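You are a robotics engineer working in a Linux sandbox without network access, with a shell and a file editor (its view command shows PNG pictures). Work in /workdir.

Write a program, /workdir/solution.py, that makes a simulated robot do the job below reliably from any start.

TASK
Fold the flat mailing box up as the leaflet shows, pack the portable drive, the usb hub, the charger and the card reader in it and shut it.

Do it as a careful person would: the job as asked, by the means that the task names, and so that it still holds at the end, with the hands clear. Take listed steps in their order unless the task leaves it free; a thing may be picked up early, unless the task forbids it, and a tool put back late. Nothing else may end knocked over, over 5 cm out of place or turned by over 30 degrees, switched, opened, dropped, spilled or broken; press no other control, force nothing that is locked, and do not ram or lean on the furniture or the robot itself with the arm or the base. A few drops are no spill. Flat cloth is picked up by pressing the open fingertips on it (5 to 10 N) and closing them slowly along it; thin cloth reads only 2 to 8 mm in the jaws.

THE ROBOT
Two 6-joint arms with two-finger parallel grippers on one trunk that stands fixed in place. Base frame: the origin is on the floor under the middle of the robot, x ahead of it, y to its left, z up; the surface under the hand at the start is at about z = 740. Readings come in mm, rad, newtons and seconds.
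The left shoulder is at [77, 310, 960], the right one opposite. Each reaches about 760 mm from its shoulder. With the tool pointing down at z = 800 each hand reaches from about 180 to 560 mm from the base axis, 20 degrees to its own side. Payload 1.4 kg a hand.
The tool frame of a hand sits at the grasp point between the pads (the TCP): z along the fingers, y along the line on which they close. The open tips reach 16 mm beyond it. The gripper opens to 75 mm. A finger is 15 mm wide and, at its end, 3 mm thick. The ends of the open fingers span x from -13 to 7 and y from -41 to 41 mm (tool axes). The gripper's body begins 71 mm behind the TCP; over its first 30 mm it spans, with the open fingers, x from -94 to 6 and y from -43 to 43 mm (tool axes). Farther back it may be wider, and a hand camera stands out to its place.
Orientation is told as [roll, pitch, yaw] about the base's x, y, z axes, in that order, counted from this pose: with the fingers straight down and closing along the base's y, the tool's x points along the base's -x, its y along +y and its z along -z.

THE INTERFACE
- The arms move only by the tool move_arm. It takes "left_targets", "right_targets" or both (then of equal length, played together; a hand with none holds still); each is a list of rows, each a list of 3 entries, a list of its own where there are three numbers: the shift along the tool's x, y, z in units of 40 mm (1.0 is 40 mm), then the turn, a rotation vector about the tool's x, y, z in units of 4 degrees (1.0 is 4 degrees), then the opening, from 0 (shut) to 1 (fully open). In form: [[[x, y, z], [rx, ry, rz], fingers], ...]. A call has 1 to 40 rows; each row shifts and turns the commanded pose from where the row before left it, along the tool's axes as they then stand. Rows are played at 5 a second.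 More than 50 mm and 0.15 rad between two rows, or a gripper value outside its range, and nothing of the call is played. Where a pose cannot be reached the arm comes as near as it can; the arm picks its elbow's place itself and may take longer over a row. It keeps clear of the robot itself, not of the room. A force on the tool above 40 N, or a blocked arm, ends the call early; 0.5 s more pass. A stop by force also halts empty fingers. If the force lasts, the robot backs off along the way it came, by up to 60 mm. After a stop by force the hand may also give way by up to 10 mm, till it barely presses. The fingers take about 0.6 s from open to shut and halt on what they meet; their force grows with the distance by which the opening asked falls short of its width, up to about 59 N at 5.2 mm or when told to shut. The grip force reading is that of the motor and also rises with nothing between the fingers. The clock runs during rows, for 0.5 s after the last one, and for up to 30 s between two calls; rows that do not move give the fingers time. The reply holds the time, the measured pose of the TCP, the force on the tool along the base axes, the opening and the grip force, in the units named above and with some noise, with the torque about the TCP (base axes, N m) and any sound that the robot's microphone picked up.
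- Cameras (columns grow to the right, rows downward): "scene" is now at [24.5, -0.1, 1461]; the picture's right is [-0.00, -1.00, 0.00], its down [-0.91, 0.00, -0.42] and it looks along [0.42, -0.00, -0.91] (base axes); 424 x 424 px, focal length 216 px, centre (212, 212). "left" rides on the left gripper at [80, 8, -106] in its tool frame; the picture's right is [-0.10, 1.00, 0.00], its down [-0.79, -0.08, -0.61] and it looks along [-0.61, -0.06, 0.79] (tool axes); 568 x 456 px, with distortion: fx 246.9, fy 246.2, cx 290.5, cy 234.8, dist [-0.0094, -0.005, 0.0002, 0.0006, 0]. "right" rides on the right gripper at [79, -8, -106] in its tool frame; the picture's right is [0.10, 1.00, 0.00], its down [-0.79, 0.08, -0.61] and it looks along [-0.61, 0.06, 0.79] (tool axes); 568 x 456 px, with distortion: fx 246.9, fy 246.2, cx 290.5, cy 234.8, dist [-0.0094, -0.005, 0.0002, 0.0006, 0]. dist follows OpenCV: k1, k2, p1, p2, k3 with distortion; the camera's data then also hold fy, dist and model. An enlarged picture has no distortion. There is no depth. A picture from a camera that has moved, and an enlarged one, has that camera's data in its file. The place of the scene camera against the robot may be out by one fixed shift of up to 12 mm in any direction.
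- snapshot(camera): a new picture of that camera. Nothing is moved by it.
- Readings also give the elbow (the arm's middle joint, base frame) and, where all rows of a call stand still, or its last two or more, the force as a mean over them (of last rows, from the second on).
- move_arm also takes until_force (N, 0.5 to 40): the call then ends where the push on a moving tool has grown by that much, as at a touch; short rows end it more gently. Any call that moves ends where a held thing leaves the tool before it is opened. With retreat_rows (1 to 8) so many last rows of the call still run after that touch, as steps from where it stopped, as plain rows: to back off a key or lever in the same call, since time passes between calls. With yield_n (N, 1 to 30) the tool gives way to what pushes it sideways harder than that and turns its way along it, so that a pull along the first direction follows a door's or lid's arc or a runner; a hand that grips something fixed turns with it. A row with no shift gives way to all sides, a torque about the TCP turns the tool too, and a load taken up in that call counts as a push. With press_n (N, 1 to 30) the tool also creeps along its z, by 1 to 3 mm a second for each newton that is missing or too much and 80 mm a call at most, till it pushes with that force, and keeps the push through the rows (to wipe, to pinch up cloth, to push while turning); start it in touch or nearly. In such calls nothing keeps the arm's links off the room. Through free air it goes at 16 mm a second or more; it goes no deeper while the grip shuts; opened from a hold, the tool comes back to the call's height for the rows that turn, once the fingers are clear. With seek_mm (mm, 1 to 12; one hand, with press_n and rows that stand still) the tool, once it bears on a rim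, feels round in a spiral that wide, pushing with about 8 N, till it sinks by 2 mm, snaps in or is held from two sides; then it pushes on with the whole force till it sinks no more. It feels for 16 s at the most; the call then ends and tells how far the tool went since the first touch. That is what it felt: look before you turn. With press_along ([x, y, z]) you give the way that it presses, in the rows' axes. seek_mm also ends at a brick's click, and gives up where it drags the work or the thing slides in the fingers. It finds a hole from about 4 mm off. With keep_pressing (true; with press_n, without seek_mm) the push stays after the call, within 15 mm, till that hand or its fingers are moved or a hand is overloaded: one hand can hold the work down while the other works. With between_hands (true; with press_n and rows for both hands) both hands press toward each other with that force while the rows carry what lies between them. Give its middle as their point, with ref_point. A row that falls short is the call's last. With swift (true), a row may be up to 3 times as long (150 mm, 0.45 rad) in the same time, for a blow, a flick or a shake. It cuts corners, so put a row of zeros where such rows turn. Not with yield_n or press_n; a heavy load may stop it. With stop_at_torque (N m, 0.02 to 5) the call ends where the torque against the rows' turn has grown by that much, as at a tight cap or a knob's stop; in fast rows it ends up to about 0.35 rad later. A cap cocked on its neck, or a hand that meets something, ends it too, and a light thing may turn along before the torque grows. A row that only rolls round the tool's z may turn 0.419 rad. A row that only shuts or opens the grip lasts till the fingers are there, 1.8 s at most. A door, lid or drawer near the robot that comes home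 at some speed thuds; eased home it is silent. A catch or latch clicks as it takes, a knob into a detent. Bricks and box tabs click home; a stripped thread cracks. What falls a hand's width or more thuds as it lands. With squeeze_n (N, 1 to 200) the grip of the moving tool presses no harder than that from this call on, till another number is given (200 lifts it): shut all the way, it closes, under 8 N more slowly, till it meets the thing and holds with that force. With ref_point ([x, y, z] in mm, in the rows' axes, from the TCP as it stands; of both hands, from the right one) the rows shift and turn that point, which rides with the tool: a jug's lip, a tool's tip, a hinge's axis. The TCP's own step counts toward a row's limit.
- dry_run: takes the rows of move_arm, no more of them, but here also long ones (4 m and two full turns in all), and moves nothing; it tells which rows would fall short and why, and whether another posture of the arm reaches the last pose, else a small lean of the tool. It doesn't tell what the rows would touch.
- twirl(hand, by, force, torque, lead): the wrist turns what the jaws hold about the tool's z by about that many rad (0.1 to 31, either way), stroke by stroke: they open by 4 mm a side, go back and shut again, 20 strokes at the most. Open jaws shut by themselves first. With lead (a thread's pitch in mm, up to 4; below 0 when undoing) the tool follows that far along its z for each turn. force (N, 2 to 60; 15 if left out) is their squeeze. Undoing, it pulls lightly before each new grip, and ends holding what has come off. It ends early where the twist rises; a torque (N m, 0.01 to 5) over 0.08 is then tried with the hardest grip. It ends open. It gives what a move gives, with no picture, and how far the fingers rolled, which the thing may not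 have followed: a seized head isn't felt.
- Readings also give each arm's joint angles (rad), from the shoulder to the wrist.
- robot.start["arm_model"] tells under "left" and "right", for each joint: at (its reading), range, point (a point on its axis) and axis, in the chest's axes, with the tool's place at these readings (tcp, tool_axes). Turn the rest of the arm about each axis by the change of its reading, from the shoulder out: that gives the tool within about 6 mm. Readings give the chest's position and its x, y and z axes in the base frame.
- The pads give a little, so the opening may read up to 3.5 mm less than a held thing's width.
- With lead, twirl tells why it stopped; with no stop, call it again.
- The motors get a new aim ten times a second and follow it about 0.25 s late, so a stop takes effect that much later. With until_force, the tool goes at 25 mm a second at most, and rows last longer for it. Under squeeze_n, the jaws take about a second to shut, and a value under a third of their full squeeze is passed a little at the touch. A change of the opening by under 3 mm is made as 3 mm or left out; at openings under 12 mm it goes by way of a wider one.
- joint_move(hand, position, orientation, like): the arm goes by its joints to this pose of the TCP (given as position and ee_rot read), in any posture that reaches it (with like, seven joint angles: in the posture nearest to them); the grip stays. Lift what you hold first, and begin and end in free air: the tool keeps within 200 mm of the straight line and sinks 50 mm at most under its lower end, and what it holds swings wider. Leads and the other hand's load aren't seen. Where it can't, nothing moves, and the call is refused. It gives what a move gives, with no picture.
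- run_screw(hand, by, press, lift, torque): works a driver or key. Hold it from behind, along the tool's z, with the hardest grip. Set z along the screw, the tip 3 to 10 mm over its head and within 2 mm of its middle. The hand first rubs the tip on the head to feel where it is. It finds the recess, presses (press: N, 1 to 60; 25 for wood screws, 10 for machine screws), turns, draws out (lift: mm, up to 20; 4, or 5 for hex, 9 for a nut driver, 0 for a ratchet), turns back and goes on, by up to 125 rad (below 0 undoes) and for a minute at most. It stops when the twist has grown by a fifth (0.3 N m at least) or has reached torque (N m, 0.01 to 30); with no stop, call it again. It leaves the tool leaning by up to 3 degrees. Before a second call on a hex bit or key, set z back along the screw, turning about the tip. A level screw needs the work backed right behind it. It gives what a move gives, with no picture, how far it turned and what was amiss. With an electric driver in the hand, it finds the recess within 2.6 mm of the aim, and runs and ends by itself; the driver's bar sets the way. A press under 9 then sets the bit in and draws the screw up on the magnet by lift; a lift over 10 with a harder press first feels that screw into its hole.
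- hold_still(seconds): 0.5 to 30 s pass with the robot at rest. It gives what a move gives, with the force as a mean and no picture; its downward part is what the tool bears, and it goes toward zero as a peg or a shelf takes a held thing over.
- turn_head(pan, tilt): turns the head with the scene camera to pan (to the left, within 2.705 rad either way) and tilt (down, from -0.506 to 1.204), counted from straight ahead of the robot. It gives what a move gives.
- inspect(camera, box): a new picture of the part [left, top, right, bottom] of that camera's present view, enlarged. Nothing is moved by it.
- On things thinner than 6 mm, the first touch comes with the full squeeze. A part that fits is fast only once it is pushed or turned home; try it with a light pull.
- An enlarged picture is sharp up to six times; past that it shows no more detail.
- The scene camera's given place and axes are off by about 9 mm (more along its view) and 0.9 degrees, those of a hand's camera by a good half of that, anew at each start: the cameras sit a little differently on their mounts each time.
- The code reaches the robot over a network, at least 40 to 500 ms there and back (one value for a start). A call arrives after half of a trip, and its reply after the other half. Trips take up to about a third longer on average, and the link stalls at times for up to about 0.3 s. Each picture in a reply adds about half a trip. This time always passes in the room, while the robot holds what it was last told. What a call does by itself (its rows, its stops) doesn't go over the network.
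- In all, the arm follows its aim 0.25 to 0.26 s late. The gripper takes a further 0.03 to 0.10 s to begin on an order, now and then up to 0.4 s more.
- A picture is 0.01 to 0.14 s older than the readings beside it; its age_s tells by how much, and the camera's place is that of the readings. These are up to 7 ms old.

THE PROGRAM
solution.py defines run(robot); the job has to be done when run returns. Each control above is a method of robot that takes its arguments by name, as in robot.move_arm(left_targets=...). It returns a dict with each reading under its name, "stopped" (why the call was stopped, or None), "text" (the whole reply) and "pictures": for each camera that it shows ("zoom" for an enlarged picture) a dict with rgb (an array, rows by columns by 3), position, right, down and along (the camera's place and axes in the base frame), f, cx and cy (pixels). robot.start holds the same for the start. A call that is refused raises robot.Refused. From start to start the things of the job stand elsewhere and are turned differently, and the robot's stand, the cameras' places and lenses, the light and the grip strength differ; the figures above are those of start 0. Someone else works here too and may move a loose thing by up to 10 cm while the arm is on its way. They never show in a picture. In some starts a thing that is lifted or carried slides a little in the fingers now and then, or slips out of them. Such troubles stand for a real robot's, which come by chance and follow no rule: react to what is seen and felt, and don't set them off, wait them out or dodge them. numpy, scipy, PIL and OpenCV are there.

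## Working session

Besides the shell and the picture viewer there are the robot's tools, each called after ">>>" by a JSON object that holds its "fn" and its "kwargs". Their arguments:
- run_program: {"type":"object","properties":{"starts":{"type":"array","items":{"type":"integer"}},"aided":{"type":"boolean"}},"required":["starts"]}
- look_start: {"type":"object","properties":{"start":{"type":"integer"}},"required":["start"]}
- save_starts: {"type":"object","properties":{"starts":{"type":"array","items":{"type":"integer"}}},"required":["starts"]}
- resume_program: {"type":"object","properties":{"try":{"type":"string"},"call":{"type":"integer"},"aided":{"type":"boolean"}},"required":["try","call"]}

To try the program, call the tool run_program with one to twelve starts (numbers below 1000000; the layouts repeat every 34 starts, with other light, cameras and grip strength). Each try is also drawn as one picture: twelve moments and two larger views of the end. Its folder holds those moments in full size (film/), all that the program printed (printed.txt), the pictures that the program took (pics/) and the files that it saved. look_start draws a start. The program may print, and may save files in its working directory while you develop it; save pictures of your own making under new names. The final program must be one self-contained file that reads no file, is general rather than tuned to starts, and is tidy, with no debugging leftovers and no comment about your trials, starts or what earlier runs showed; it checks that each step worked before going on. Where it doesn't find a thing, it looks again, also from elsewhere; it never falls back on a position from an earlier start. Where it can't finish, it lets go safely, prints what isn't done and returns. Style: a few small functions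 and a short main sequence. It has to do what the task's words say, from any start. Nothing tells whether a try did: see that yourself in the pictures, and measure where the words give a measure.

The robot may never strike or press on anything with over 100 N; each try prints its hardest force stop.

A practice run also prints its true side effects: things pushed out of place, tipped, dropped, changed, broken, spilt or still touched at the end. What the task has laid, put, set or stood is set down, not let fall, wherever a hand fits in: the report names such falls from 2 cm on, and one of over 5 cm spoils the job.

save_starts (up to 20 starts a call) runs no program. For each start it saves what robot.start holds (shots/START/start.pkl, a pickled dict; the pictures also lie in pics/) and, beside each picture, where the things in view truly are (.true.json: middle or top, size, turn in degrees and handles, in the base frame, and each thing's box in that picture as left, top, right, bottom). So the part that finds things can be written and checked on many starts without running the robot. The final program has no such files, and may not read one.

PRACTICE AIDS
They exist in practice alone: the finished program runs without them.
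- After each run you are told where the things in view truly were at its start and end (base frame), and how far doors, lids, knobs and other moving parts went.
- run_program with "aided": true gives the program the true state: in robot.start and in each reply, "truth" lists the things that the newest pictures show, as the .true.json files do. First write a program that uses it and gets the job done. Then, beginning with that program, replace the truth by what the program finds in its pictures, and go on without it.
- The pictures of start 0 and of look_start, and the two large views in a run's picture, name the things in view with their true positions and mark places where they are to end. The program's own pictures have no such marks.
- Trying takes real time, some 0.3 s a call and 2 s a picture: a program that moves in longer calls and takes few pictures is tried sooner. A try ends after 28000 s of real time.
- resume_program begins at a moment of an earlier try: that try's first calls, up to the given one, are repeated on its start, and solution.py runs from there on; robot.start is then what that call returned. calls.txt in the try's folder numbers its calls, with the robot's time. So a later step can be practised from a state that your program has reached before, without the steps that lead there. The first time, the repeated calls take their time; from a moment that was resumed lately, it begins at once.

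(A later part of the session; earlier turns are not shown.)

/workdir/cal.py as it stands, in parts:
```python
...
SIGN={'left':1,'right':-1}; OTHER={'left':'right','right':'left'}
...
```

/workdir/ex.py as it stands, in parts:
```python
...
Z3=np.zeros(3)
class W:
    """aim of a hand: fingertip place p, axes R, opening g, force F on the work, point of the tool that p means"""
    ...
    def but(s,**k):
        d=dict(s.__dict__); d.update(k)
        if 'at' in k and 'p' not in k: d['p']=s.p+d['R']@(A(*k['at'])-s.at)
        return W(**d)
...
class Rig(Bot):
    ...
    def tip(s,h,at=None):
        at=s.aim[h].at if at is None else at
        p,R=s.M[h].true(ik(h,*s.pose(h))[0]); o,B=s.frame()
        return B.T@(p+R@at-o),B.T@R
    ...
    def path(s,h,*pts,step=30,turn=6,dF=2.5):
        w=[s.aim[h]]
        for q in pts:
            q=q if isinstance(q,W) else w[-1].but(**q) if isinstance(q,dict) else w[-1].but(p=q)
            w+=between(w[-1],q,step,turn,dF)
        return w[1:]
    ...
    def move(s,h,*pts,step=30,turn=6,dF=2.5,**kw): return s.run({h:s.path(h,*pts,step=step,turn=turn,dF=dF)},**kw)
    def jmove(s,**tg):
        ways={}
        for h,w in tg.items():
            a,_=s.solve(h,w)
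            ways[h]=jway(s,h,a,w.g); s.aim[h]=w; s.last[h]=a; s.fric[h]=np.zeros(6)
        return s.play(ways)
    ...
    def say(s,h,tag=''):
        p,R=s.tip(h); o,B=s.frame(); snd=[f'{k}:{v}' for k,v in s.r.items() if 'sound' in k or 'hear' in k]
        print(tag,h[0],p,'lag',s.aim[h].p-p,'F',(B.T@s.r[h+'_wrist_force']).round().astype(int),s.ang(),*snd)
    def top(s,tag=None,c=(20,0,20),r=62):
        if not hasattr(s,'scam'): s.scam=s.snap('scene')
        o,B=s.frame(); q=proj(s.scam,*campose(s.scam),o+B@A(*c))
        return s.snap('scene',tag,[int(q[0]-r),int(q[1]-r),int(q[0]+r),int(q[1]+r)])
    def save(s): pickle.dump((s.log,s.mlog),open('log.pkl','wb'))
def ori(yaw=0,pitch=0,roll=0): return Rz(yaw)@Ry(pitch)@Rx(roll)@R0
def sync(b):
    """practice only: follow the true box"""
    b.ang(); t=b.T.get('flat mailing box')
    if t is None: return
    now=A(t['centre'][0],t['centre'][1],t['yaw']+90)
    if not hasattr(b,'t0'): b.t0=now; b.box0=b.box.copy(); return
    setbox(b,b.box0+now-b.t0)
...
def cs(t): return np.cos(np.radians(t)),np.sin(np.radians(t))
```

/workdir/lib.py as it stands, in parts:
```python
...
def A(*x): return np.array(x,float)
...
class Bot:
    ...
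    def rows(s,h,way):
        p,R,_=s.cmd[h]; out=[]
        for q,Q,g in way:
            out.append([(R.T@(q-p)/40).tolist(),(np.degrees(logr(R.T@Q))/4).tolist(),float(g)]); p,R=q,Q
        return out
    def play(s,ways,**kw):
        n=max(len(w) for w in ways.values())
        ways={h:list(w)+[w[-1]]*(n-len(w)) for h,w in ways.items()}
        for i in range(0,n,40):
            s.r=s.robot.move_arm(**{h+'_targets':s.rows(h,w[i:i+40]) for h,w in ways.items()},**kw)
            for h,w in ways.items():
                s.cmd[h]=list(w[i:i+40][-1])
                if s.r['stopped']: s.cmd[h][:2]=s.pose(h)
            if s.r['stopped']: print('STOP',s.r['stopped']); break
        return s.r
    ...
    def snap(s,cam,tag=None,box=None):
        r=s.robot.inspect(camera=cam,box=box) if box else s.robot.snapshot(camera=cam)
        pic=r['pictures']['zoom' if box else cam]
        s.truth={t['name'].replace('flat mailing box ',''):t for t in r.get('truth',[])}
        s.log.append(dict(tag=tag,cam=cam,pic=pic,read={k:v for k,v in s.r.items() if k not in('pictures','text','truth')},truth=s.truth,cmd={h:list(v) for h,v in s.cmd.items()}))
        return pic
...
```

>>> {"fn": "resume_program", "kwargs": {"try": "runs/014_start0", "call": 32, "aided": true}}

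```text
start 0: the program ran to its end; ended at 101 s after 18 calls; force stops 0; side effects: parcel is still touched; picture: runs/016_start0/film.png
truly, at the start (base frame, mm): flat mailing box middle [350.0, -32.0, 741.0], turned -90.0 degrees; portable drive middle [295.0, 263.0, 748.0], turned -107.0 degrees; flat mailing box inside top [352.0, -32.0, 743.0], turned -90.0 degrees; usb hub middle [529.0, 177.0, 749.0], turned -27.0 degrees; charger middle [278.0, -281.0, 750.0], turned 28.0 degrees; card reader middle [498.0, -258.0, 748.0], turned -143.0 degrees; key brush middle [245.0, 445.0, 781.0], turned -90.0 degrees; lens pen middle [245.0, 505.0, 773.0], turned -90.0 degrees; flat mailing box right side middle [350.0, -156.0, 741.0], turned to 0.0 degrees (shut 90.0, open 0.0); flat mailing box right front ear middle [253.0, -156.0, 741.0], turned to -0.0 degrees (shut 90.0, open 0.0); air bulb middle [245.0, 385.0, 784.0], turned -90.0 degrees; flat mailing box front wall middle [256.0, -32.0, 741.0], turned to -0.0 degrees (shut 90.0, open 0.0); flat mailing box wall top middle [230.0, -32.0, 741.0], turned to -0.0 degrees (shut 90.0, open 0.0); flat mailing box inner wall middle [205.0, -32.0, 741.0], turned to 0.0 degrees (shut 90.0, open 0.0); flat mailing box right back ear middle [444.0, -156.0, 741.0], turned to 0.0 degrees (shut 90.0, open 0.0); flat mailing box back wall middle [445.0, -32.0, 741.0], turned to -0.0 degrees (shut 90.0, open 0.0)
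truly, at the end (base frame, mm): flat mailing box middle [351.0, -32.0, 741.0], turned -90.0 degrees; portable drive middle [295.0, 263.0, 748.0], turned -107.0 degrees; flat mailing box inside top [353.0, -32.0, 743.0], turned -90.0 degrees; usb hub middle [529.0, 177.0, 749.0], turned -27.0 degrees; charger middle [278.0, -281.0, 750.0], turned 28.0 degrees; card reader middle [498.0, -258.0, 748.0], turned -143.0 degrees; flat mailing box left side middle [351.0, 92.0, 742.0], turned to 0.1 degrees (shut 90.0, open 0.0); flat mailing box right side middle [351.0, -133.0, 764.0], turned to 91.9 degrees (shut 90.0, open 0.0); flat mailing box right front ear middle [262.0, -152.0, 765.0], turned to -40.8 degrees (shut 90.0, open 0.0); flat mailing box right back ear middle [439.0, -150.0, 764.0], turned to -40.9 degrees (shut 90.0, open 0.0); flat mailing box left front ear middle [254.0, 91.0, 742.0], turned to 0.0 degrees (shut 90.0, open 0.0); flat mailing box left back ear middle [445.0, 92.0, 742.0], turned to 0.1 degrees (shut 90.0, open 0.0); flat mailing box front wall middle [257.0, -33.0, 742.0], turned to 0.0 degrees (shut 90.0, open 0.0); flat mailing box back wall middle [445.0, -32.0, 741.0], turned to 0.1 degrees (shut 90.0, open 0.0); flat mailing box wall top middle [231.0, -33.0, 742.0], turned to -0.0 degrees (shut 90.0, open 0.0); flat mailing box inner wall middle [206.0, -33.0, 742.0], turned to -0.0 degrees (shut 90.0, open 0.0)
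truly, parts that move: flat mailing box right side turns from 90 (shut) to 0 (open) degrees: 0 at the start, 0 to 161.1 on the way, 91.9 at the end; flat mailing box right front ear turns from 90 (shut) to 0 (open) degrees: -0 at the start, -78.9 to 0.2 on the way, -40.8 at the end; flat mailing box front wall turns from 90 (shut) to 0 (open) degrees: -0 at the start, -0 to -0 on the way, 0 at the end; flat mailing box wall top turns from 90 (shut) to 0 (open) degrees: -0 at the start, -0 to -0 on the way, -0 at the end; flat mailing box inner wall turns from 90 (shut) to 0 (open) degrees: 0 at the start, 0 to 0 on the way, -0 at the end; flat mailing box right back ear turns from 90 (shut) to 0 (open) degrees: 0 at the start, -78.9 to 0 on the way, -40.9 at the end; flat mailing box back wall turns from 90 (shut) to 0 (open) degrees: -0 at the start, -0 to 0.1 on the way, 0.1 at the end; flat mailing box left side turns from 90 (shut) to 0 (open) degrees: 0.1 at the start, 0.1 to 0.1 on the way, 0.1 at the end
dict_keys(['stopped', 'text', 't', 'left_position', 'left_ee_rot', 'left_wrist_force', 'left_wrist_torque', 'left_opening', 'left_finger_force', 'left_joint angles', 'left_elbow', 'right_position', 'right_ee_rot', 'right_wrist_force', 'right_wrist_torque', 'right_opening', 'right_finger_force', 'right_joint angles', 'right_elbow', 'chest position', 'chest axes', 'head pan, tilt', '3.42 times; it has an f, cx and cy of its own', 'truth', 'pictures', 'arm_model'])
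 r [   1.3 -158.8   38.4] lag [0. 0. 0.] F [ 2  0 -1] RS=34 | 351,-32,741 y0 t0
 l [-1.1 62.2  2.5] lag [0. 0. 0.] F [-1  4 27] RS=34 | 351,-32,741 y0 t0
110 r [  0.8 -89.4  38.5] lag [-0.8 -2.7 -2.4] F [ 0 -4  1] RS=110 | 351,-32,741 y0 t0
  rel r [  -0.9 -163.4   14.4] lag [ 0.9  3.4 -0.4] F [0 0 0] RS=55 | 351,-32,741 y0 t0
130 r [  1.1 -77.5  32.2] lag [-1.1 -3.3 -1.4] F [-1 -3  2] RS=131 | 351,-32,741 y0 t0
  rel r [  -1.3 -163.6   14. ] lag [1.3 3.6 0. ] F [-1  0  1] RS=67 | 351,-32,741 y0 t0
150 r [  2.4 -72.9  29. ] lag [-2.4  1.  -7.1] F [-1 -5  7] RBE=-6 RFE=-6 RS=138 | 351,-32,741 y0 t0
  rel r [  -0.9 -163.9   14.4] lag [ 0.9  3.9 -0.4] F [0 0 1] RBE=-1 RFE=-1 RS=74 | 351,-32,741 y0 t0
170 r [  2.6 -70.1  25.8] lag [ -2.6   3.4 -15.3] F [-2 -4 14] RBE=-18 RFE=-18 RS=144 | 351,-32,741 y0 t0
  rel r [  -0.7 -163.6   15.5] lag [ 0.7  3.6 -1.5] F [1 0 0] RBE=-8 RFE=-8 RS=80 | 351,-32,741 y0 t0
180 r [  5.  -66.7  24.8] lag [ -5.    1.1 -20.5] F [-2 -3 15] RBE=-29 RFE=-29 RS=148 | 351,-32,741 y0 t0
press r [  4.8 -63.4  15.3] lag [ -4.8  -2.2 -11. ] F [-1 -1 22] RBE=-79 RFE=-79 RS=161 | 351,-32,741 y0 t0
  rel r [  -0.4 -164.2   14.5] lag [ 0.4  4.2 -0.5] F [1 0 0] RBE=-41 RFE=-41 RS=92 | 351,-32,741 y0 t0
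```

View /workdir/runs/016_start0/film.png

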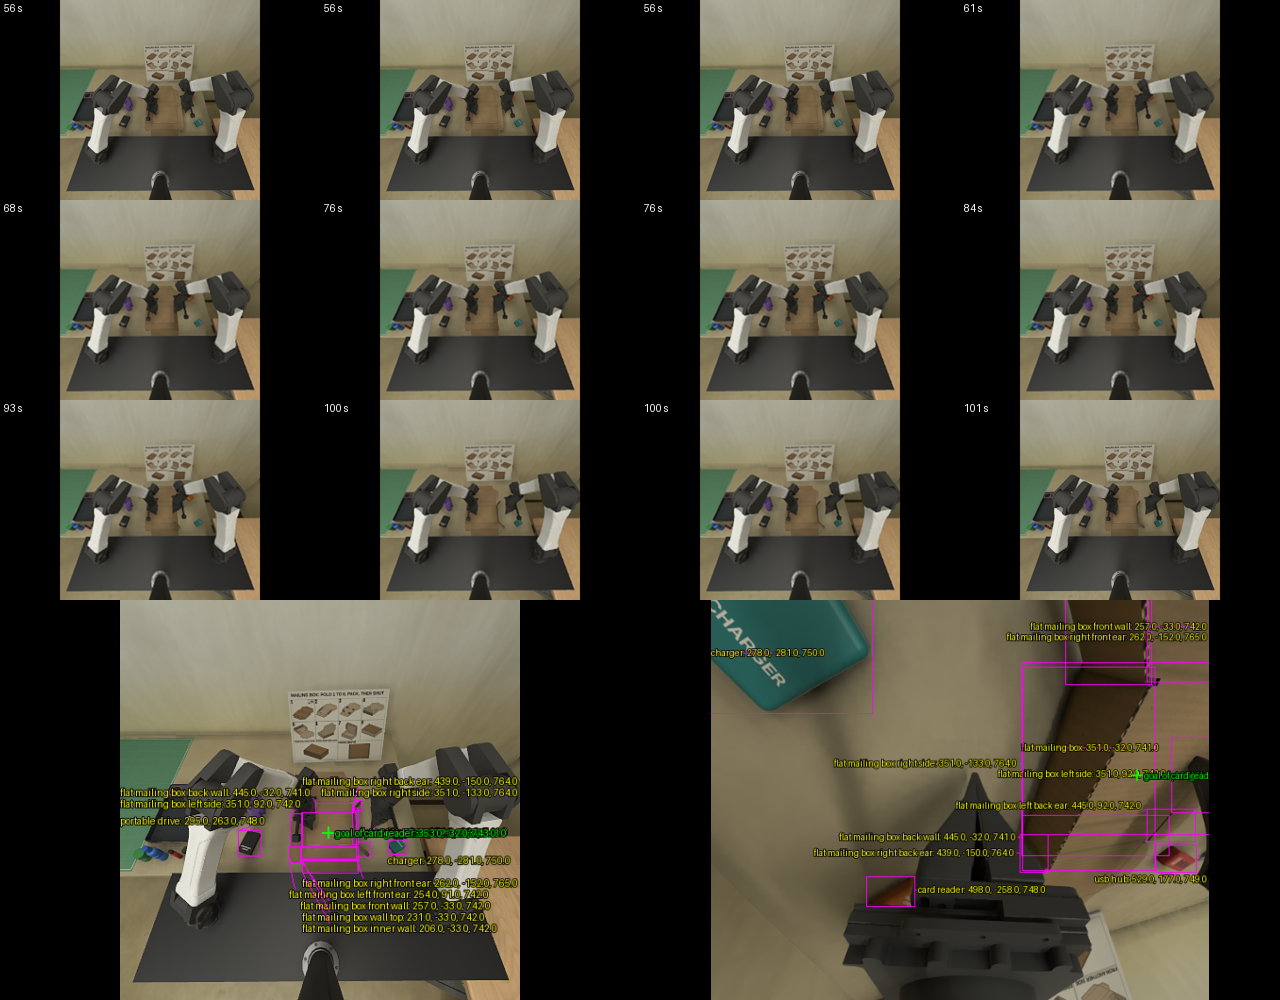

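```bash
cd /workdir && cat > steps.py <<'E'
from ex import *
UP=A(0,0,1)
def hold(b,h,u=0,v=55,F=22,pitch=-10):
    sg=SIGN[h]; w=W((u,sg*v,70),ori(0,pitch,-15*sg),0)
    b.move(h,b.aim[h].but(F=Z3)); p=b.aim[h].p
    b.move(h,A(p[0],p[1],max(p[2],70)),w,A(u,sg*v,12)); b.move(h,A(u,sg*v,3),dict(F=(0,0,-F)),step=10,dF=4)
def unhold(b,h,to=None):
    p=b.aim[h].p
    b.move(h,dict(F=Z3),A(p[0],p[1],70),*([to] if to is not None else []),dF=5)
def lift_side(b,h,u=0,F=10,lean=-4):
    sg=SIGN[h]; d=A(0,-sg,0); e=A(u,146.7*sg,0); R=ori(0,0,-lean*sg); at=(0,-2*sg,16)
    b.move(h,W(e-8*d+70*UP,R,0,at=at),e-8*d+10*UP); b.move(h,dict(p=e-7*d,F=-4*UP),step=16); z=b.tip(h)[0][2]
    b.move(h,e+z*UP,dict(F=F*d-3*UP),step=3,dF=1.5); b.say(h,f'edge z{z:.1f}')
    def arc(t,f):
        c,s=cs(t); return dict(p=A(u,sg*(101.6+45*c),z+45*s),F=f*d)
    b.move(h,dict(F=F*d),arc(10,F),arc(20,F),step=1.2); b.say(h,'20')
    b.move(h,arc(30,F-1),arc(45,F-3),arc(60,5),step=2.5); b.say(h,'60')
    b.move(h,arc(45,2),arc(30,0),A(u,sg*160,z+24),step=8); b.say(h,'rel')
def set_side(b,h,u=0,F=14):
    sg=SIGN[h]
    def st(t,f):
        c,s=cs(t); return dict(p=A(u,sg*(101.6+36*c+3*s),1.3+36*s-3*c),F=f*A(0,-sg*s,c))
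    b.move(h,W((u,sg*160,8),ori(0,0,-20*sg),0),A(u,sg*150,6),step=10)
    b.move(h,*[st(t,min(4,max(0,(t-30)/12))) for t in range(20,131,10)],st(140,8),st(150,F),step=8); b.say(h,'over')
    b.move(h,st(130,2),st(110,0),A(u,sg*110,60),step=12,dF=4); b.say(h,'rel')
def fold_ear(b,h,end,z=27,top=160,r=38):
    sg=SIGN[h]
    def st(t,f):
        c,s=cs(t); d=A(end*c,-sg*s,0); n=A(end*s,sg*c,0)
        return dict(p=A(end*68.2,sg*101.6,z)+r*d+n*(4+7*abs(s)),F=-f*n)
    p=st(-35,0)['p']
    b.move(h,W((*p[:2],65),ori(0,-20,0),0),p)
    b.move(h,*[st(t,min(1.2,max(0,t/70))) for t in range(-20,top+1,15)],step=12); b.say(h,'ear')
    b.move(h,st(top-20,0),b.aim[h].p*[1,0.8,0]+65*UP); b.say(h,'rel')
E
cat > solution.py <<'E'
import sys; sys.path.insert(0,'/workdir')
from steps import *
def run(robot):
    b=Rig(robot,'/workdir/cal0.pkl')
    try: go(b)
    finally: b.save()
def go(b):
    b.robot.turn_head(pan=0,tilt=1.0)
    b.jmove(left=W((0,60,70),ori(0,0,-15),0),right=W((0,-158,70),ori(0,0,0),0))
    b.top(); b.move('left',A(0,60,69)); sync(b)
    hold(b,'left'); lift_side(b,'right'); set_side(b,'right'); b.top()
    unhold(b,'left',A(0,150,70)); hold(b,'right'); sync(b)
    lift_side(b,'left'); set_side(b,'left'); b.top()
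    fold_ear(b,'left',-1); fold_ear(b,'left',1); b.top()
    unhold(b,'right',A(0,-150,70)); hold(b,'left',F=12); sync(b)
    fold_ear(b,'right',-1); fold_ear(b,'right',1); b.top(); b.snap('right')
E
```

```text
(no output)
```

>>> {"fn": "run_program", "kwargs": {"starts": [0], "aided": true}}

```text
start 0: the program ran to its end; ended at 103 s after 51 calls; force stops 0; side effects: parcel is still touched; picture: runs/017_start0/film.png
truly, at the start (base frame, mm): flat mailing box middle [350.0, -32.0, 741.0], turned -90.0 degrees; portable drive middle [295.0, 263.0, 748.0], turned -107.0 degrees; flat mailing box inside top [352.0, -32.0, 743.0], turned -90.0 degrees; usb hub middle [529.0, 177.0, 749.0], turned -27.0 degrees; charger middle [278.0, -281.0, 750.0], turned 28.0 degrees; card reader middle [498.0, -258.0, 748.0], turned -143.0 degrees; key brush middle [245.0, 445.0, 781.0], turned -90.0 degrees; lens pen middle [245.0, 505.0, 773.0], turned -90.0 degrees; flat mailing box right side middle [350.0, -156.0, 741.0], turned to 0.0 degrees (shut 90.0, open 0.0); flat mailing box right front ear middle [253.0, -156.0, 741.0], turned to -0.0 degrees (shut 90.0, open 0.0); air bulb middle [245.0, 385.0, 784.0], turned -90.0 degrees; flat mailing box front wall middle [256.0, -32.0, 741.0], turned to -0.0 degrees (shut 90.0, open 0.0); flat mailing box wall top middle [230.0, -32.0, 741.0], turned to -0.0 degrees (shut 90.0, open 0.0); flat mailing box inner wall middle [205.0, -32.0, 741.0], turned to 0.0 degrees (shut 90.0, open 0.0); flat mailing box right back ear middle [444.0, -156.0, 741.0], turned to 0.0 degrees (shut 90.0, open 0.0); flat mailing box back wall middle [445.0, -32.0, 741.0], turned to -0.0 degrees (shut 90.0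, open 0.0)
truly, at the end (base frame, mm): flat mailing box middle [351.0, -32.0, 741.0], turned -90.0 degrees; portable drive middle [295.0, 263.0, 748.0], turned -107.0 degrees; flat mailing box inside top [352.0, -32.0, 743.0], turned -90.0 degrees; usb hub middle [529.0, 177.0, 749.0], turned -27.0 degrees; charger middle [278.0, -281.0, 750.0], turned 28.0 degrees; card reader middle [498.0, -258.0, 748.0], turned -143.0 degrees; flat mailing box left side middle [351.0, 92.0, 743.0], turned to 3.1 degrees (shut 90.0, open 0.0); flat mailing box front wall middle [256.0, -32.0, 742.0], turned to 0.0 degrees (shut 90.0, open 0.0); flat mailing box left front ear middle [254.0, 92.0, 743.0], turned to 0.0 degrees (shut 90.0, open 0.0); flat mailing box right side middle [350.0, -156.0, 743.0], turned to 2.9 degrees (shut 90.0, open 0.0); flat mailing box left back ear middle [444.0, 91.0, 743.0], turned to 0.1 degrees (shut 90.0, open 0.0); flat mailing box back wall middle [445.0, -32.0, 742.0], turned to 0.1 degrees (shut 90.0, open 0.0); flat mailing box wall top middle [230.0, -32.0, 742.0], turned to -0.0 degrees (shut 90.0, open 0.0); flat mailing box right back ear middle [444.0, -156.0, 743.0], turned to 0.0 degrees (shut 90.0, open 0.0); flat mailing box inner wall middle [205.0, -32.0, 742.0], turned to -0.0 degrees (shut 90.0, open 0.0); flat mailing box right front ear middle [254.0, -156.0, 743.0], turned to -0.0 degrees (shut 90.0, open 0.0)
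truly, parts that move: flat mailing box right side turns from 90 (shut) to 0 (open) degrees: 0 at the start, 0 to 13.7 on the way, 2.9 at the end; flat mailing box right front ear turns from 90 (shut) to 0 (open) degrees: -0 at the start, -0 to -0 on the way, -0 at the end; flat mailing box front wall turns from 90 (shut) to 0 (open) degrees: -0 at the start, -0 to -0 on the way, 0 at the end; flat mailing box wall top turns from 90 (shut) to 0 (open) degrees: -0 at the start, -0 to -0 on the way, -0 at the end; flat mailing box inner wall turns from 90 (shut) to 0 (open) degrees: 0 at the start, 0 to 0 on the way, -0 at the end; flat mailing box right back ear turns from 90 (shut) to 0 (open) degrees: 0 at the start, 0 to 0 on the way, 0 at the end; flat mailing box back wall turns from 90 (shut) to 0 (open) degrees: -0 at the start, -0 to 0.1 on the way, 0.1 at the end; flat mailing box left side turns from 90 (shut) to 0 (open) degrees: 0 at the start, 0 to 14.4 on the way, 3.1 at the end
edge z0.7 r [  -2.3 -142.     1.4] lag [ 2.3 -4.7 -0.7] F [ -2 -11   4]  | 350,-32,741 y0 t0
20 r [  -1.5 -140.3   12.5] lag [ 1.5 -3.6  3.5] F [-2 -9 -2] RS=14 | 350,-32,741 y0 t0
60 r [  6.8 -94.8  42.5] lag [ -6.8 -29.3  -2.9] F [ 0  0 -1] RS=3 | 350,-32,741 y0 t0
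rel r [  -0.6 -160.    23.9] lag [ 0.6 -0.   0.8] F [ 1  0 -1] RS=3 | 350,-32,741 y0 t0
over r [  1.1 -57.5   8.9] lag [ -1.1 -14.4  13. ] F [0 0 0] RS=3 | 350,-32,741 y0 t0
rel r [  -0.3 -109.4   60.4] lag [ 0.3 -0.6 -0.4] F [ 1  1 -1] RS=3 | 350,-32,741 y0 t0
edge z0.0 l [ -1.2 142.   -0.1] lag [1.2 4.7 0.1] F [-1 10  2] RS=3 | 350,-32,741 y0 t0
20 l [ -1.  140.3  10.8] lag [1.  3.6 4.6] F [ 0  9 -2] LS=14 RS=3 | 350,-32,741 y0 t0
60 l [ 7.8 90.  46.5] lag [-7.8 34.1 -7.5] F [-1  1  1] LS=3 RS=3 | 351,-32,741 y0 t0
rel l [  0.  159.9  22.5] lag [-0.   0.1  1.5] F [ 1 -1 -2] LS=3 RS=3 | 351,-32,741 y0 t0
over l [ 8.8 49.6  7.2] lag [-8.8 22.3 14.7] F [ 0 -1  1] LS=3 RS=3 | 351,-32,741 y0 t0
rel l [ -1.1 110.6  59.6] lag [ 1.1 -0.6  0.4] F [ 1 -1  0] LS=3 RS=3 | 351,-32,741 y0 t0
ear l [-35.7  90.6  28.7] lag [ 1.  -8.  -1.7] F [ 0  0 -1] LS=3 RS=3 | 351,-32,741 y0 t0
rel l [-33.   64.2  71.7] lag [-1.7  1.9 -6.7] F [ 0  0 -1] LS=3 RS=3 | 351,-32,741 y0 t0
ear l [28.7 89.8 28. ] lag [ 5.9 -7.2 -1. ] F [ 1 -1  0] LS=3 RS=3 | 351,-32,741 y0 t0
rel l [33.7 66.1 69.2] lag [ 0.9 -0.  -4.2] F [-1  1  0] LS=3 RS=3 | 351,-32,741 y0 t0
ear r [-33.8 -88.9  41.7] lag [ -0.8   6.3 -14.7] F [1 0 0] LS=3 RS=3 | 351,-32,741 y0 t0
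rel r [-33.9 -65.7  82.2] lag [ -0.8  -0.4 -17.2] F [ 0  0 -1] LS=3 RS=3 | 351,-32,741 y0 t0
ear r [ 26.4 -89.8  39.7] lag [  8.3   7.2 -12.7] F [1 0 0] LS=3 RS=3 | 351,-32,741 y0 t0
rel r [ 32.5 -65.5  82.4] lag [  2.1  -0.6 -17.4] F [ 0  0 -1] LS=3 RS=3 | 351,-32,741 y0 t0
```

```bash
cd /workdir && python3 - <<'E'
s=open('lib.py').read()
s=s.replace("            for h,w in ways.items():\n                s.cmd[h]=list","""            extra=[l for l in s.r['text'].split('\\n') if not l.startswith(('left_','right_','t:','chest','head'))]
            if extra!=getattr(s,'extra',None): print('TEXT',extra); s.extra=extra
            for h,w in ways.items():
                s.cmd[h]=list""")
open('lib.py','w').write(s)
s=open('steps.py').read()
i=s.index("def lift_side"); j=s.index("def set_side")
s=s[:i]+'''def both(b,h,pts,opts,**kw):
    o=OTHER[h]; w=b.path(h,*pts,**kw); a0=b.aim[o]; a1=a0.but(**opts); n=len(w)
    return b.run({h:w,o:[a1.but(F=a0.F+(a1.F-a0.F)*(k+1)/n) for k in range(n)]})
def lift_side(b,h,u=0,F=13,lean=-4):
    sg=SIGN[h]; d=A(0,-sg,0); e=A(u,146.7*sg,0); R=ori(0,0,-lean*sg); at=(0,-2*sg,16); F0=b.aim[OTHER[h]].F
    b.move(h,W(e-8*d+70*UP,R,0,at=at),e-8*d+10*UP); b.move(h,dict(p=e-7*d,F=-4*UP),e-4*UP*0,step=8); z=b.tip(h)[0][2]
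    both(b,h,[dict(p=e+z*UP,F=F*d-3*UP)],dict(F=F0-0.5*F*d),dF=2); b.say(h,f'edge z{z:.1f}')
    def arc(t,f,fz=0):
        c,s=cs(t); return dict(p=A(u,sg*(101.6+45*c),z+45*s),F=f*d+fz*UP)
    b.move(h,dict(F=F*d),arc(10,F),arc(20,F),step=1,dF=1); b.say(h,'20')
    b.move(h,arc(30,F-2,-1),step=1,dF=0.5); b.say(h,'30')
    b.move(h,arc(45,8,-1),arc(60,5),step=2,dF=1); b.say(h,'60')
    both(b,h,[arc(45,2),arc(30,0),A(u,sg*160,z+24)],dict(F=F0),step=8); b.say(h,'rel')
'''+s[j:]
open('steps.py','w').write(s)
E
```

```text
(no output)
```

>>> {"fn": "run_program", "kwargs": {"starts": [0], "aided": true}}

```text
start 0: the program ran to its end; ended at 107 s after 53 calls; force stops 0; side effects: parcel is still touched; picture: runs/018_start0/film.png
truly, at the start (base frame, mm): flat mailing box middle [350.0, -32.0, 741.0], turned -90.0 degrees; portable drive middle [295.0, 263.0, 748.0], turned -107.0 degrees; flat mailing box inside top [352.0, -32.0, 743.0], turned -90.0 degrees; usb hub middle [529.0, 177.0, 749.0], turned -27.0 degrees; charger middle [278.0, -281.0, 750.0], turned 28.0 degrees; card reader middle [498.0, -258.0, 748.0], turned -143.0 degrees; key brush middle [245.0, 445.0, 781.0], turned -90.0 degrees; lens pen middle [245.0, 505.0, 773.0], turned -90.0 degrees; flat mailing box right side middle [350.0, -156.0, 741.0], turned to 0.0 degrees (shut 90.0, open 0.0); flat mailing box right front ear middle [253.0, -156.0, 741.0], turned to -0.0 degrees (shut 90.0, open 0.0); air bulb middle [245.0, 385.0, 784.0], turned -90.0 degrees; flat mailing box front wall middle [256.0, -32.0, 741.0], turned to -0.0 degrees (shut 90.0, open 0.0); flat mailing box wall top middle [230.0, -32.0, 741.0], turned to -0.0 degrees (shut 90.0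, open 0.0); flat mailing box inner wall middle [205.0, -32.0, 741.0], turned to 0.0 degrees (shut 90.0, open 0.0); flat mailing box right back ear middle [444.0, -156.0, 741.0], turned to 0.0 degrees (shut 90.0, open 0.0); flat mailing box back wall middle [445.0, -32.0, 741.0], turned to -0.0 degrees (shut 90.0, open 0.0)
truly, at the end (base frame, mm): flat mailing box middle [351.0, -32.0, 741.0], turned -90.0 degrees; portable drive middle [295.0, 263.0, 748.0], turned -107.0 degrees; flat mailing box inside top [352.0, -32.0, 743.0], turned -90.0 degrees; usb hub middle [529.0, 177.0, 749.0], turned -27.0 degrees; charger middle [278.0, -281.0, 750.0], turned 28.0 degrees; card reader middle [498.0, -258.0, 748.0], turned -143.0 degrees; flat mailing box left side middle [351.0, 92.0, 744.0], turned to 5.3 degrees (shut 90.0, open 0.0); flat mailing box front wall middle [256.0, -32.0, 742.0], turned to 0.0 degrees (shut 90.0, open 0.0); flat mailing box left front ear middle [254.0, 92.0, 744.0], turned to 0.0 degrees (shut 90.0, open 0.0); flat mailing box right side middle [350.0, -156.0, 745.0], turned to 7.7 degrees (shut 90.0, open 0.0); flat mailing box left back ear middle [444.0, 91.0, 744.0], turned to 0.1 degrees (shut 90.0, open 0.0); flat mailing box back wall middle [445.0, -32.0, 742.0], turned to 0.1 degrees (shut 90.0, open 0.0); flat mailing box right back ear middle [444.0, -156.0, 744.0], turned to 0.0 degrees (shut 90.0, open 0.0); flat mailing box wall top middle [230.0, -32.0, 742.0], turned to -0.0 degrees (shut 90.0, open 0.0); flat mailing box inner wall middle [205.0, -32.0, 742.0], turned to -0.0 degrees (shut 90.0, open 0.0); flat mailing box right front ear middle [254.0, -156.0, 745.0], turned to -0.0 degrees (shut 90.0, open 0.0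)
truly, parts that move: flat mailing box right side turns from 90 (shut) to 0 (open) degrees: 0 at the start, 0 to 23.1 on the way, 7.7 at the end; flat mailing box right front ear turns from 90 (shut) to 0 (open) degrees: -0 at the start, -0 to -0 on the way, -0 at the end; flat mailing box front wall turns from 90 (shut) to 0 (open) degrees: -0 at the start, -0 to -0 on the way, 0 at the end; flat mailing box wall top turns from 90 (shut) to 0 (open) degrees: -0 at the start, -0 to -0 on the way, -0 at the end; flat mailing box inner wall turns from 90 (shut) to 0 (open) degrees: 0 at the start, 0 to 0 on the way, -0 at the end; flat mailing box right back ear turns from 90 (shut) to 0 (open) degrees: 0 at the start, 0 to 0.1 on the way, 0 at the end; flat mailing box back wall turns from 90 (shut) to 0 (open) degrees: -0 at the start, -0 to 0.1 on the way, 0.1 at the end; flat mailing box left side turns from 90 (shut) to 0 (open) degrees: 0 at the start, 0 to 22.9 on the way, 5.3 at the end
[ -1.  160.4  22.8] lag [ 1.  -0.4  1.1] F [ 1 -1  0] LS=5 RS=8 | 350,-32,741 y0 t0
TEXT ["left joints allow a turn about the tool's z of: [2.443, -1.745]"]
TEXT ["left joints allow a turn about the tool's z of: [2.618, -1.571]"]
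over l [ 7.7 52.5  5.5] lag [-7.7 19.4 16.4] F [-1  0  1] LS=5 RS=8 | 350,-32,741 y0 t0
TEXT ["left joints allow a turn about the tool's z of: [2.443, -1.745]"]
rel l [ -1.7 110.3  59.8] lag [ 1.7 -0.3  0.2] F [ 1 -1  0] LS=5 RS=8 | 350,-32,741 y0 t0
TEXT ["left hand out of reach, approached as far as the arm can: row 7 (row 7: the arm would meet the robot's body; short by 6.0 mm and 0.0 rad)", "left joints allow a turn about the tool's z of: [1.92, 0.0]"]
TEXT ["left joints allow a turn about the tool's z of: [2.793, -1.396]"]
ear l [-36.8  91.5  29.4] lag [ 2.1 -9.  -2.4] F [1 1 0] LS=5 RS=8 | 350,-32,741 y0 t0
rel l [-34.8  65.6  74.1] lag [ 0.1  0.5 -9.1] F [-1  2 -2] LS=5 RS=8 | 350,-32,741 y0 t0
TEXT ["left joints allow a turn about the tool's z of: [2.443, -1.571]"]
TEXT ["left joints allow a turn about the tool's z of: [2.618, -1.571]"]
ear l [27.6 91.2 29.2] lag [ 7.  -8.6 -2.2] F [ 2 -3  1] LS=5 RS=8 | 350,-32,741 y0 t0
TEXT ["left joints allow a turn about the tool's z of: [2.793, -1.396]"]
rel l [34.1 65.2 71. ] lag [ 0.6  0.9 -6. ] F [ 0  0 -1] LS=5 RS=8 | 350,-32,741 y0 t0
TEXT ["right joints allow a turn about the tool's z of: [1.92, -2.443]"]
TEXT ["left joints allow a turn about the tool's z of: [2.793, -1.396]"]
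TEXT ["left joints allow a turn about the tool's z of: [2.618, -1.571]"]
TEXT ["right hand out of reach, approached as far as the arm can: row 6 (row 6: the arm would meet the robot's body; short by 13.0 mm and 0.0 rad)", "right joints allow a turn about the tool's z of: [1.396, -1.745]"]
TEXT ["right joints allow a turn about the tool's z of: [1.396, -2.793]"]
ear r [-36.1 -88.2  39.5] lag [  1.4   5.6 -12.5] F [1 1 1] LS=5 RS=8 | 351,-32,741 y0 t0
TEXT ["right joints allow a turn about the tool's z of: [1.396, -2.967]"]
rel r [-34.5 -64.4  80.8] lag [ -0.2  -1.7 -15.8] F [ 1  0 -1] LS=5 RS=8 | 351,-32,741 y0 t0
TEXT ["right joints allow a turn about the tool's z of: [1.745, -2.443]"]
TEXT ["right joints allow a turn about the tool's z of: [1.571, -2.618]"]
ear r [ 26.5 -88.8  36.8] lag [ 8.2  6.2 -9.8] F [1 2 0] LS=5 RS=8 | 351,-32,741 y0 t0
TEXT ["right joints allow a turn about the tool's z of: [1.396, -2.793]"]
rel r [ 33.  -64.   78.4] lag [  1.7  -2.1 -13.4] F [0 0 0] LS=5 RS=8 | 351,-32,741 y0 t0
```

```bash
cd /workdir && grep -v TEXT runs/018_start0/printed.txt | head -16; sed -i "s/if not l.startswith(('left_','right_','t:','chest','head'))/if not l.startswith(('left_','right_','t:','chest','head')) and 'joints allow' not in l/; s/if extra!=getattr(s,'extra',None): print('TEXT',extra); s.extra=extra/if extra: print('TEXT',extra)/" lib.py; grep -n extra lib.py
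```

```text
edge z1.1 r [  -2.2 -141.3    1.4] lag [ 2.2 -5.4 -0.2] F [  1 -12   1]  | 350,-32,741 y0 t0
20 r [  -1.9 -139.2   13.8] lag [ 1.9 -4.7  2.7] F [  0 -12  -1] RS=15 | 350,-32,741 y0 t0
30 r [  -2.1 -137.2   19.9] lag [ 2.1 -3.4  3.8] F [ -2 -11  -1] RS=23 | 350,-32,741 y0 t0
60 r [  5.4 -93.9  44.3] lag [ -5.4 -30.2  -4.1] F [-1  0  0] RS=6 | 350,-32,741 y0 t0
rel r [  -1.2 -159.7   23.7] lag [ 1.2 -0.3  1.4] F [ 1  0 -1] RS=6 | 350,-32,741 y0 t0
over r [  2.  -57.8   8.2] lag [ -2.  -14.1  13.7] F [1 0 1] RS=8 | 350,-32,741 y0 t0
rel r [   0.1 -108.8   60.6] lag [-0.1 -1.2 -0.6] F [ 1  0 -1] RS=8 | 350,-32,741 y0 t0
edge z-0.1 l [ -2.7 140.8  -0.2] lag [2.7 5.9 0.1] F [-1 14  4] RS=8 | 350,-32,741 y0 t0
20 l [ -2.6 138.6  12.8] lag [2.6 5.2 2.5] F [ 2 11 -2] LS=17 RS=8 | 350,-33,741 y0 t0
30 l [ -2.3 137.2  17.2] lag [2.3 3.4 5.2] F [ 1 10  0] LS=23 RS=8 | 351,-33,741 y0 t0
60 l [ 6.3 91.5 44.4] lag [-6.3 32.6 -5.6] F [-2  0  0] LS=5 RS=8 | 350,-32,741 y0 t0
rel l [ -1.  160.4  22.8] lag [ 1.  -0.4  1.1] F [ 1 -1  0] LS=5 RS=8 | 350,-32,741 y0 t0
over l [ 7.7 52.5  5.5] lag [-7.7 19.4 16.4] F [-1  0  1] LS=5 RS=8 | 350,-32,741 y0 t0
rel l [ -1.7 110.3  59.8] lag [ 1.7 -0.3  0.2] F [ 1 -1  0] LS=5 RS=8 | 350,-32,741 y0 t0
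ear l [-36.8  91.5  29.4] lag [ 2.1 -9.  -2.4] F [1 1 0] LS=5 RS=8 | 350,-32,741 y0 t0
rel l [-34.8  65.6  74.1] lag [ 0.1  0.5 -9.1] F [-1  2 -2] LS=5 RS=8 | 350,-32,741 y0 t0
28:            extra=[l for l in s.r['text'].split('\n') if not l.startswith(('left_','right_','t:','chest','head')) and 'joints allow' not in l]
29:            if extra: print('TEXT',extra)
```

```bash
cd /workdir && python3 - <<'E'
s=open('steps.py').read()
i=s.index("def lift_side"); j=s.index("def fold_ear")
s=s[:i]+'''def lift_side(b,h,u=0,F=13,lean=-2):
    sg=SIGN[h]; d=A(0,-sg,0); e=A(u,146.7*sg,0); R=ori(0,0,-lean*sg); at=(0,-2*sg,16); F0=b.aim[OTHER[h]].F
    b.move(h,W(e-8*d+70*UP,R,0,at=at),e-8*d+10*UP); b.move(h,dict(p=e-7*d,F=-4*UP),e,step=8); z=b.tip(h)[0][2]
    both(b,h,[dict(p=e+z*UP,F=F*d-3*UP)],dict(F=F0-0.5*F*d),dF=2); b.say(h,f'edge z{z:.1f}')
    def arc(t,f,ft=0):
        c,s=cs(t); return dict(p=A(u,sg*(101.6+45*c),z+45*s),F=f*(c*d-s*UP)+ft*(s*d+c*UP))
    b.move(h,arc(0,F),arc(10,F,2),arc(20,F,4),arc(32,F,4),step=1.2,dF=1); b.say(h,'32')
    both(b,h,[arc(20,3,1),dict(p=e-8*d+14*UP,F=Z3)],dict(F=F0),step=8,dF=3); b.say(h,'rel')
    return z
def set_side(b,h,z,u=0,F=14):
    sg=SIGN[h]; d=A(0,-sg,0); e=A(u,146.7*sg,0)
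    def st(t,f,r=36,fr=0):
        c,s=cs(t); return dict(p=A(u,sg*(101.6+r*c+2*s),1.3+r*s-3*c),F=f*A(0,-sg*s,c)+fr*(c*d-s*UP))
    b.move(h,dict(p=e-6*d+(z+1)*UP,R=ori(0,0,-22*sg)),dict(p=e+2*d+(z+1)*UP,F=7*d),step=6); b.say(h,'under')
    b.move(h,st(15,3,43,8),st(30,4,42,7),st(45,4,39,3),st(60,4),step=4); b.say(h,'60')
    b.move(h,*[st(t,4) for t in range(70,131,10)],st(140,8),st(150,F),step=8); b.say(h,'over')
    b.move(h,st(130,2),st(110,0),A(u,sg*110,60),step=12,dF=4); b.say(h,'rel')
'''+s[j:]
s=s.replace("ori(0,-20,0),0),p)","ori(0,-5 if end<0 else -20,0),0),p)")
open('steps.py','w').write(s)
s=open('solution.py').read()
s=s.replace("lift_side(b,'right'); set_side(b,'right')","set_side(b,'right',lift_side(b,'right'))").replace("lift_side(b,'left'); set_side(b,'left')","set_side(b,'left',lift_side(b,'left'))")
s=s.replace("    b.jmove(left=","""    h='right'
    for yaw,pitch,lean in ((90,0,0),(90,0,10),(90,0,20),(0,0,0),(0,-20,0),(45,0,0),(45,-20,0)):
        for z in (0,50):
            R=Ry(-lean)@ori(yaw,pitch); res=None
            for x in range(330,120,-10):
                p=A(x,-60,740+z)-R@TIP
                t=b.robot.dry_run(right_targets=b.rows(h,[(A(380,-80,850),R,0),(p,R,0)]))['text']
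                if 'body' in t or 'short by' in t: res=(x,t[:150]); break
            print(yaw,pitch,lean,z,res or t[:100])
    b.jmove(left=""")
open('solution.py','w').write(s)
E
```

```text
(no output)
```

>>> {"fn": "run_program", "kwargs": {"starts": [0], "aided": true}}

```text
start 0: the program ran to its end; ended at 136 s after 216 calls; force stops 0; side effects: parcel is still touched; picture: runs/019_start0/film.png
truly, at the start (base frame, mm): flat mailing box middle [350.0, -32.0, 741.0], turned -90.0 degrees; portable drive middle [295.0, 263.0, 748.0], turned -107.0 degrees; flat mailing box inside top [352.0, -32.0, 743.0], turned -90.0 degrees; usb hub middle [529.0, 177.0, 749.0], turned -27.0 degrees; charger middle [278.0, -281.0, 750.0], turned 28.0 degrees; card reader middle [498.0, -258.0, 748.0], turned -143.0 degrees; key brush middle [245.0, 445.0, 781.0], turned -90.0 degrees; lens pen middle [245.0, 505.0, 773.0], turned -90.0 degrees; flat mailing box right side middle [350.0, -156.0, 741.0], turned to 0.0 degrees (shut 90.0, open 0.0); flat mailing box right front ear middle [253.0, -156.0, 741.0], turned to -0.0 degrees (shut 90.0, open 0.0); air bulb middle [245.0, 385.0, 784.0], turned -90.0 degrees; flat mailing box front wall middle [256.0, -32.0, 741.0], turned to -0.0 degrees (shut 90.0, open 0.0); flat mailing box wall top middle [230.0, -32.0, 741.0], turned to -0.0 degrees (shut 90.0, open 0.0); flat mailing box inner wall middle [205.0, -32.0, 741.0], turned to 0.0 degrees (shut 90.0, open 0.0); flat mailing box right back ear middle [444.0, -156.0, 741.0], turned to 0.0 degrees (shut 90.0, open 0.0); flat mailing box back wall middle [445.0, -32.0, 741.0], turned to -0.0 degrees (shut 90.0, open 0.0)
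truly, at the end (base frame, mm): flat mailing box middle [357.0, -34.0, 741.0], turned -87.0 degrees; portable drive middle [295.0, 263.0, 748.0], turned -107.0 degrees; flat mailing box inside top [359.0, -34.0, 743.0], turned -87.0 degrees; usb hub middle [529.0, 177.0, 749.0], turned -27.0 degrees; charger middle [278.0, -281.0, 750.0], turned 28.0 degrees; card reader middle [498.0, -258.0, 748.0], turned -143.0 degrees; flat mailing box left side middle [352.0, 90.0, 743.0], turned to 3.2 degrees (shut 90.0, open 0.0); flat mailing box right side middle [362.0, -141.0, 763.0], turned to 74.5 degrees (shut 90.0, open 0.0); flat mailing box right back ear middle [456.0, -137.0, 763.0], turned to 0.6 degrees (shut 90.0, open 0.0); flat mailing box front wall middle [263.0, -38.0, 742.0], turned to 0.3 degrees (shut 90.0, open 0.0); flat mailing box left front ear middle [255.0, 85.0, 743.0], turned to 0.1 degrees (shut 90.0, open 0.0); flat mailing box back wall middle [452.0, -30.0, 741.0], turned to 0.1 degrees (shut 90.0, open 0.0); flat mailing box left back ear middle [445.0, 94.0, 743.0], turned to 0.2 degrees (shut 90.0, open 0.0); flat mailing box wall top middle [237.0, -39.0, 742.0], turned to -0.4 degrees (shut 90.0, open 0.0); flat mailing box right front ear middle [266.0, -145.0, 763.0], turned to 1.4 degrees (shut 90.0, open 0.0); flat mailing box inner wall middle [212.0, -41.0, 742.0], turned to 0.5 degrees (shut 90.0, open 0.0)
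truly, parts that move: flat mailing box right side turns from 90 (shut) to 0 (open) degrees: 0 at the start, 0 to 142.3 on the way, 74.5 at the end; flat mailing box right front ear turns from 90 (shut) to 0 (open) degrees: -0 at the start, -14.8 to 3.3 on the way, 1.4 at the end; flat mailing box front wall turns from 90 (shut) to 0 (open) degrees: -0 at the start, -0 to 0.4 on the way, 0.3 at the end; flat mailing box wall top turns from 90 (shut) to 0 (open) degrees: -0 at the start, -0.4 to -0 on the way, -0.4 at the end; flat mailing box inner wall turns from 90 (shut) to 0 (open) degrees: 0 at the start, 0 to 0.5 on the way, 0.5 at the end; flat mailing box right back ear turns from 90 (shut) to 0 (open) degrees: 0 at the start, -14.7 to 0.6 on the way, 0.6 at the end; flat mailing box back wall turns from 90 (shut) to 0 (open) degrees: -0 at the start, -0 to 0.1 on the way, 0.1 at the end; flat mailing box left side turns from 90 (shut) to 0 (open) degrees: 0 at the start, 0 to 16 on the way, 3.2 at the end
 fall short: row 2 (row 2: the arm would meet the robot's body; short by 7.0 mm and 0.0 rad; no clear posture reaches the last pose fr")
45 -20 0 50 (220, "right hand would fall short: row 2 (row 2: the arm would meet the robot's body; short by 10.0 mm and 0.0 rad; no clear posture reaches the last pose f")
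edge z1.0 r [  -2.7 -141.1    1.5] lag [ 2.7 -5.6 -0.5] F [  0 -12   4]  | 350,-32,741 y0 t0
32 r [  -2.3 -137.8   17.6] lag [ 2.3 -2.   7.3] F [  0 -13   0] RS=20 | 350,-32,741 y0 t0
rel r [  -3.3 -155.3   10.2] lag [3.3 0.6 3.8] F [2 0 0] RS=5 | 350,-32,741 y0 t0
under r [  -3.1 -142.2    3.5] lag [ 3.1 -2.5 -1.5] F [-1 -8  3] RS=5 | 350,-32,741 y0 t0
60 r [  -2.4 -133.2   28.4] lag [ 2.4 11.9  2.6] F [ 0 -8  0] RS=39 | 350,-32,741 y0 t0
over r [ -0.7 -75.5  21.2] lag [0.7 4.1 0.7] F [-2 -8 13] RBE=-15 RFE=-15 RS=142 | 350,-32,741 y0 t0
rel r [   0.4 -110.7   60. ] lag [-0.4  0.7 -0. ] F [-1  0 -2] RBE=-5 RFE=-5 RS=75 | 350,-32,741 y0 t0
edge z-0.0 l [ -1.4 141.2   0.1] lag [ 1.4  5.5 -0.2] F [ 0 11  2] RBE=-5 RFE=-5 RS=74 | 350,-32,741 y0 t0
32 l [ -1.6 138.9  12.3] lag [ 1.6  0.9 11.5] F [ 0 14 -1] LS=16 RBE=-5 RFE=-5 RS=74 | 350,-32,741 y0 t0
rel l [ -0.1 155.4  12.6] lag [ 0.1 -0.7  1.4] F [ 1 -1  0] LS=2 RBE=-5 RFE=-5 RS=74 | 350,-32,741 y0 t0
under l [  1.  143.    2.8] lag [-1.   1.7 -1.9] F [0 8 1] RBE=-5 RFE=-5 RS=74 | 350,-32,741 y0 t0
60 l [  3.6 101.7  44.5] lag [ -3.6  19.7 -13.6] F [ 0  0 -1] LS=3 RBE=-5 RFE=-5 RS=74 | 350,-32,741 y0 t0
over l [ 7.4 53.4  4.6] lag [-7.4 18.  17.3] F [-2  1  1] LS=3 RBE=-5 RFE=-5 RS=74 | 350,-32,741 y0 t0
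rel l [ -2.6 112.   58. ] lag [ 2.6 -2.   2. ] F [ 2 -1 -1] LS=3 RBE=-5 RFE=-5 RS=74 | 350,-32,741 y0 t0
ear l [-35.3  90.3  25.1] lag [ 0.7 -7.7  1.9] F [ 1 -1  0] LS=3 RBE=-5 RFE=-5 RS=74 | 350,-32,741 y0 t0
rel l [-35.2  67.3  65.3] lag [ 0.5 -1.2 -0.3] F [ 0  0 -1] LS=3 RBE=-5 RFE=-5 RS=74 | 350,-32,741 y0 t0
ear l [28.6 90.8 22.9] lag [ 6.1 -8.2  4.1] F [ 2 -1  0] LS=3 RBE=-5 RFE=-5 RS=74 | 350,-32,741 y0 t0
rel l [35.1 65.8 66.2] lag [-0.4  0.3 -1.2] F [0 0 0] LS=3 RBE=-5 RFE=-5 RS=74 | 350,-32,741 y0 t0
ear r [ -60.9 -103.    26.3] lag [26.2 20.4  0.7] F [-2 -3  2] LS=3 RBE=-5 RFE=3 RS=107 | 359,-34,741 y3 t0
rel r [-30.9 -70.8  68.5] lag [-3.8  4.7 -3.5] F [0 0 0] LS=3 RBE=-5 RFE=2 RS=76 | 359,-34,741 y3 t0
ear r [ 41.7 -97.3  28.5] lag [-7.  14.7 -1.5] F [ 1 -1  1] LS=3 RFE=1 RS=105 | 357,-34,741 y3 t0
rel r [ 35.8 -68.3  63.8] lag [-1.1  2.2  1.2] F [1 0 0] LS=3 RFE=1 RS=76 | 357,-34,741 y3 t0
```

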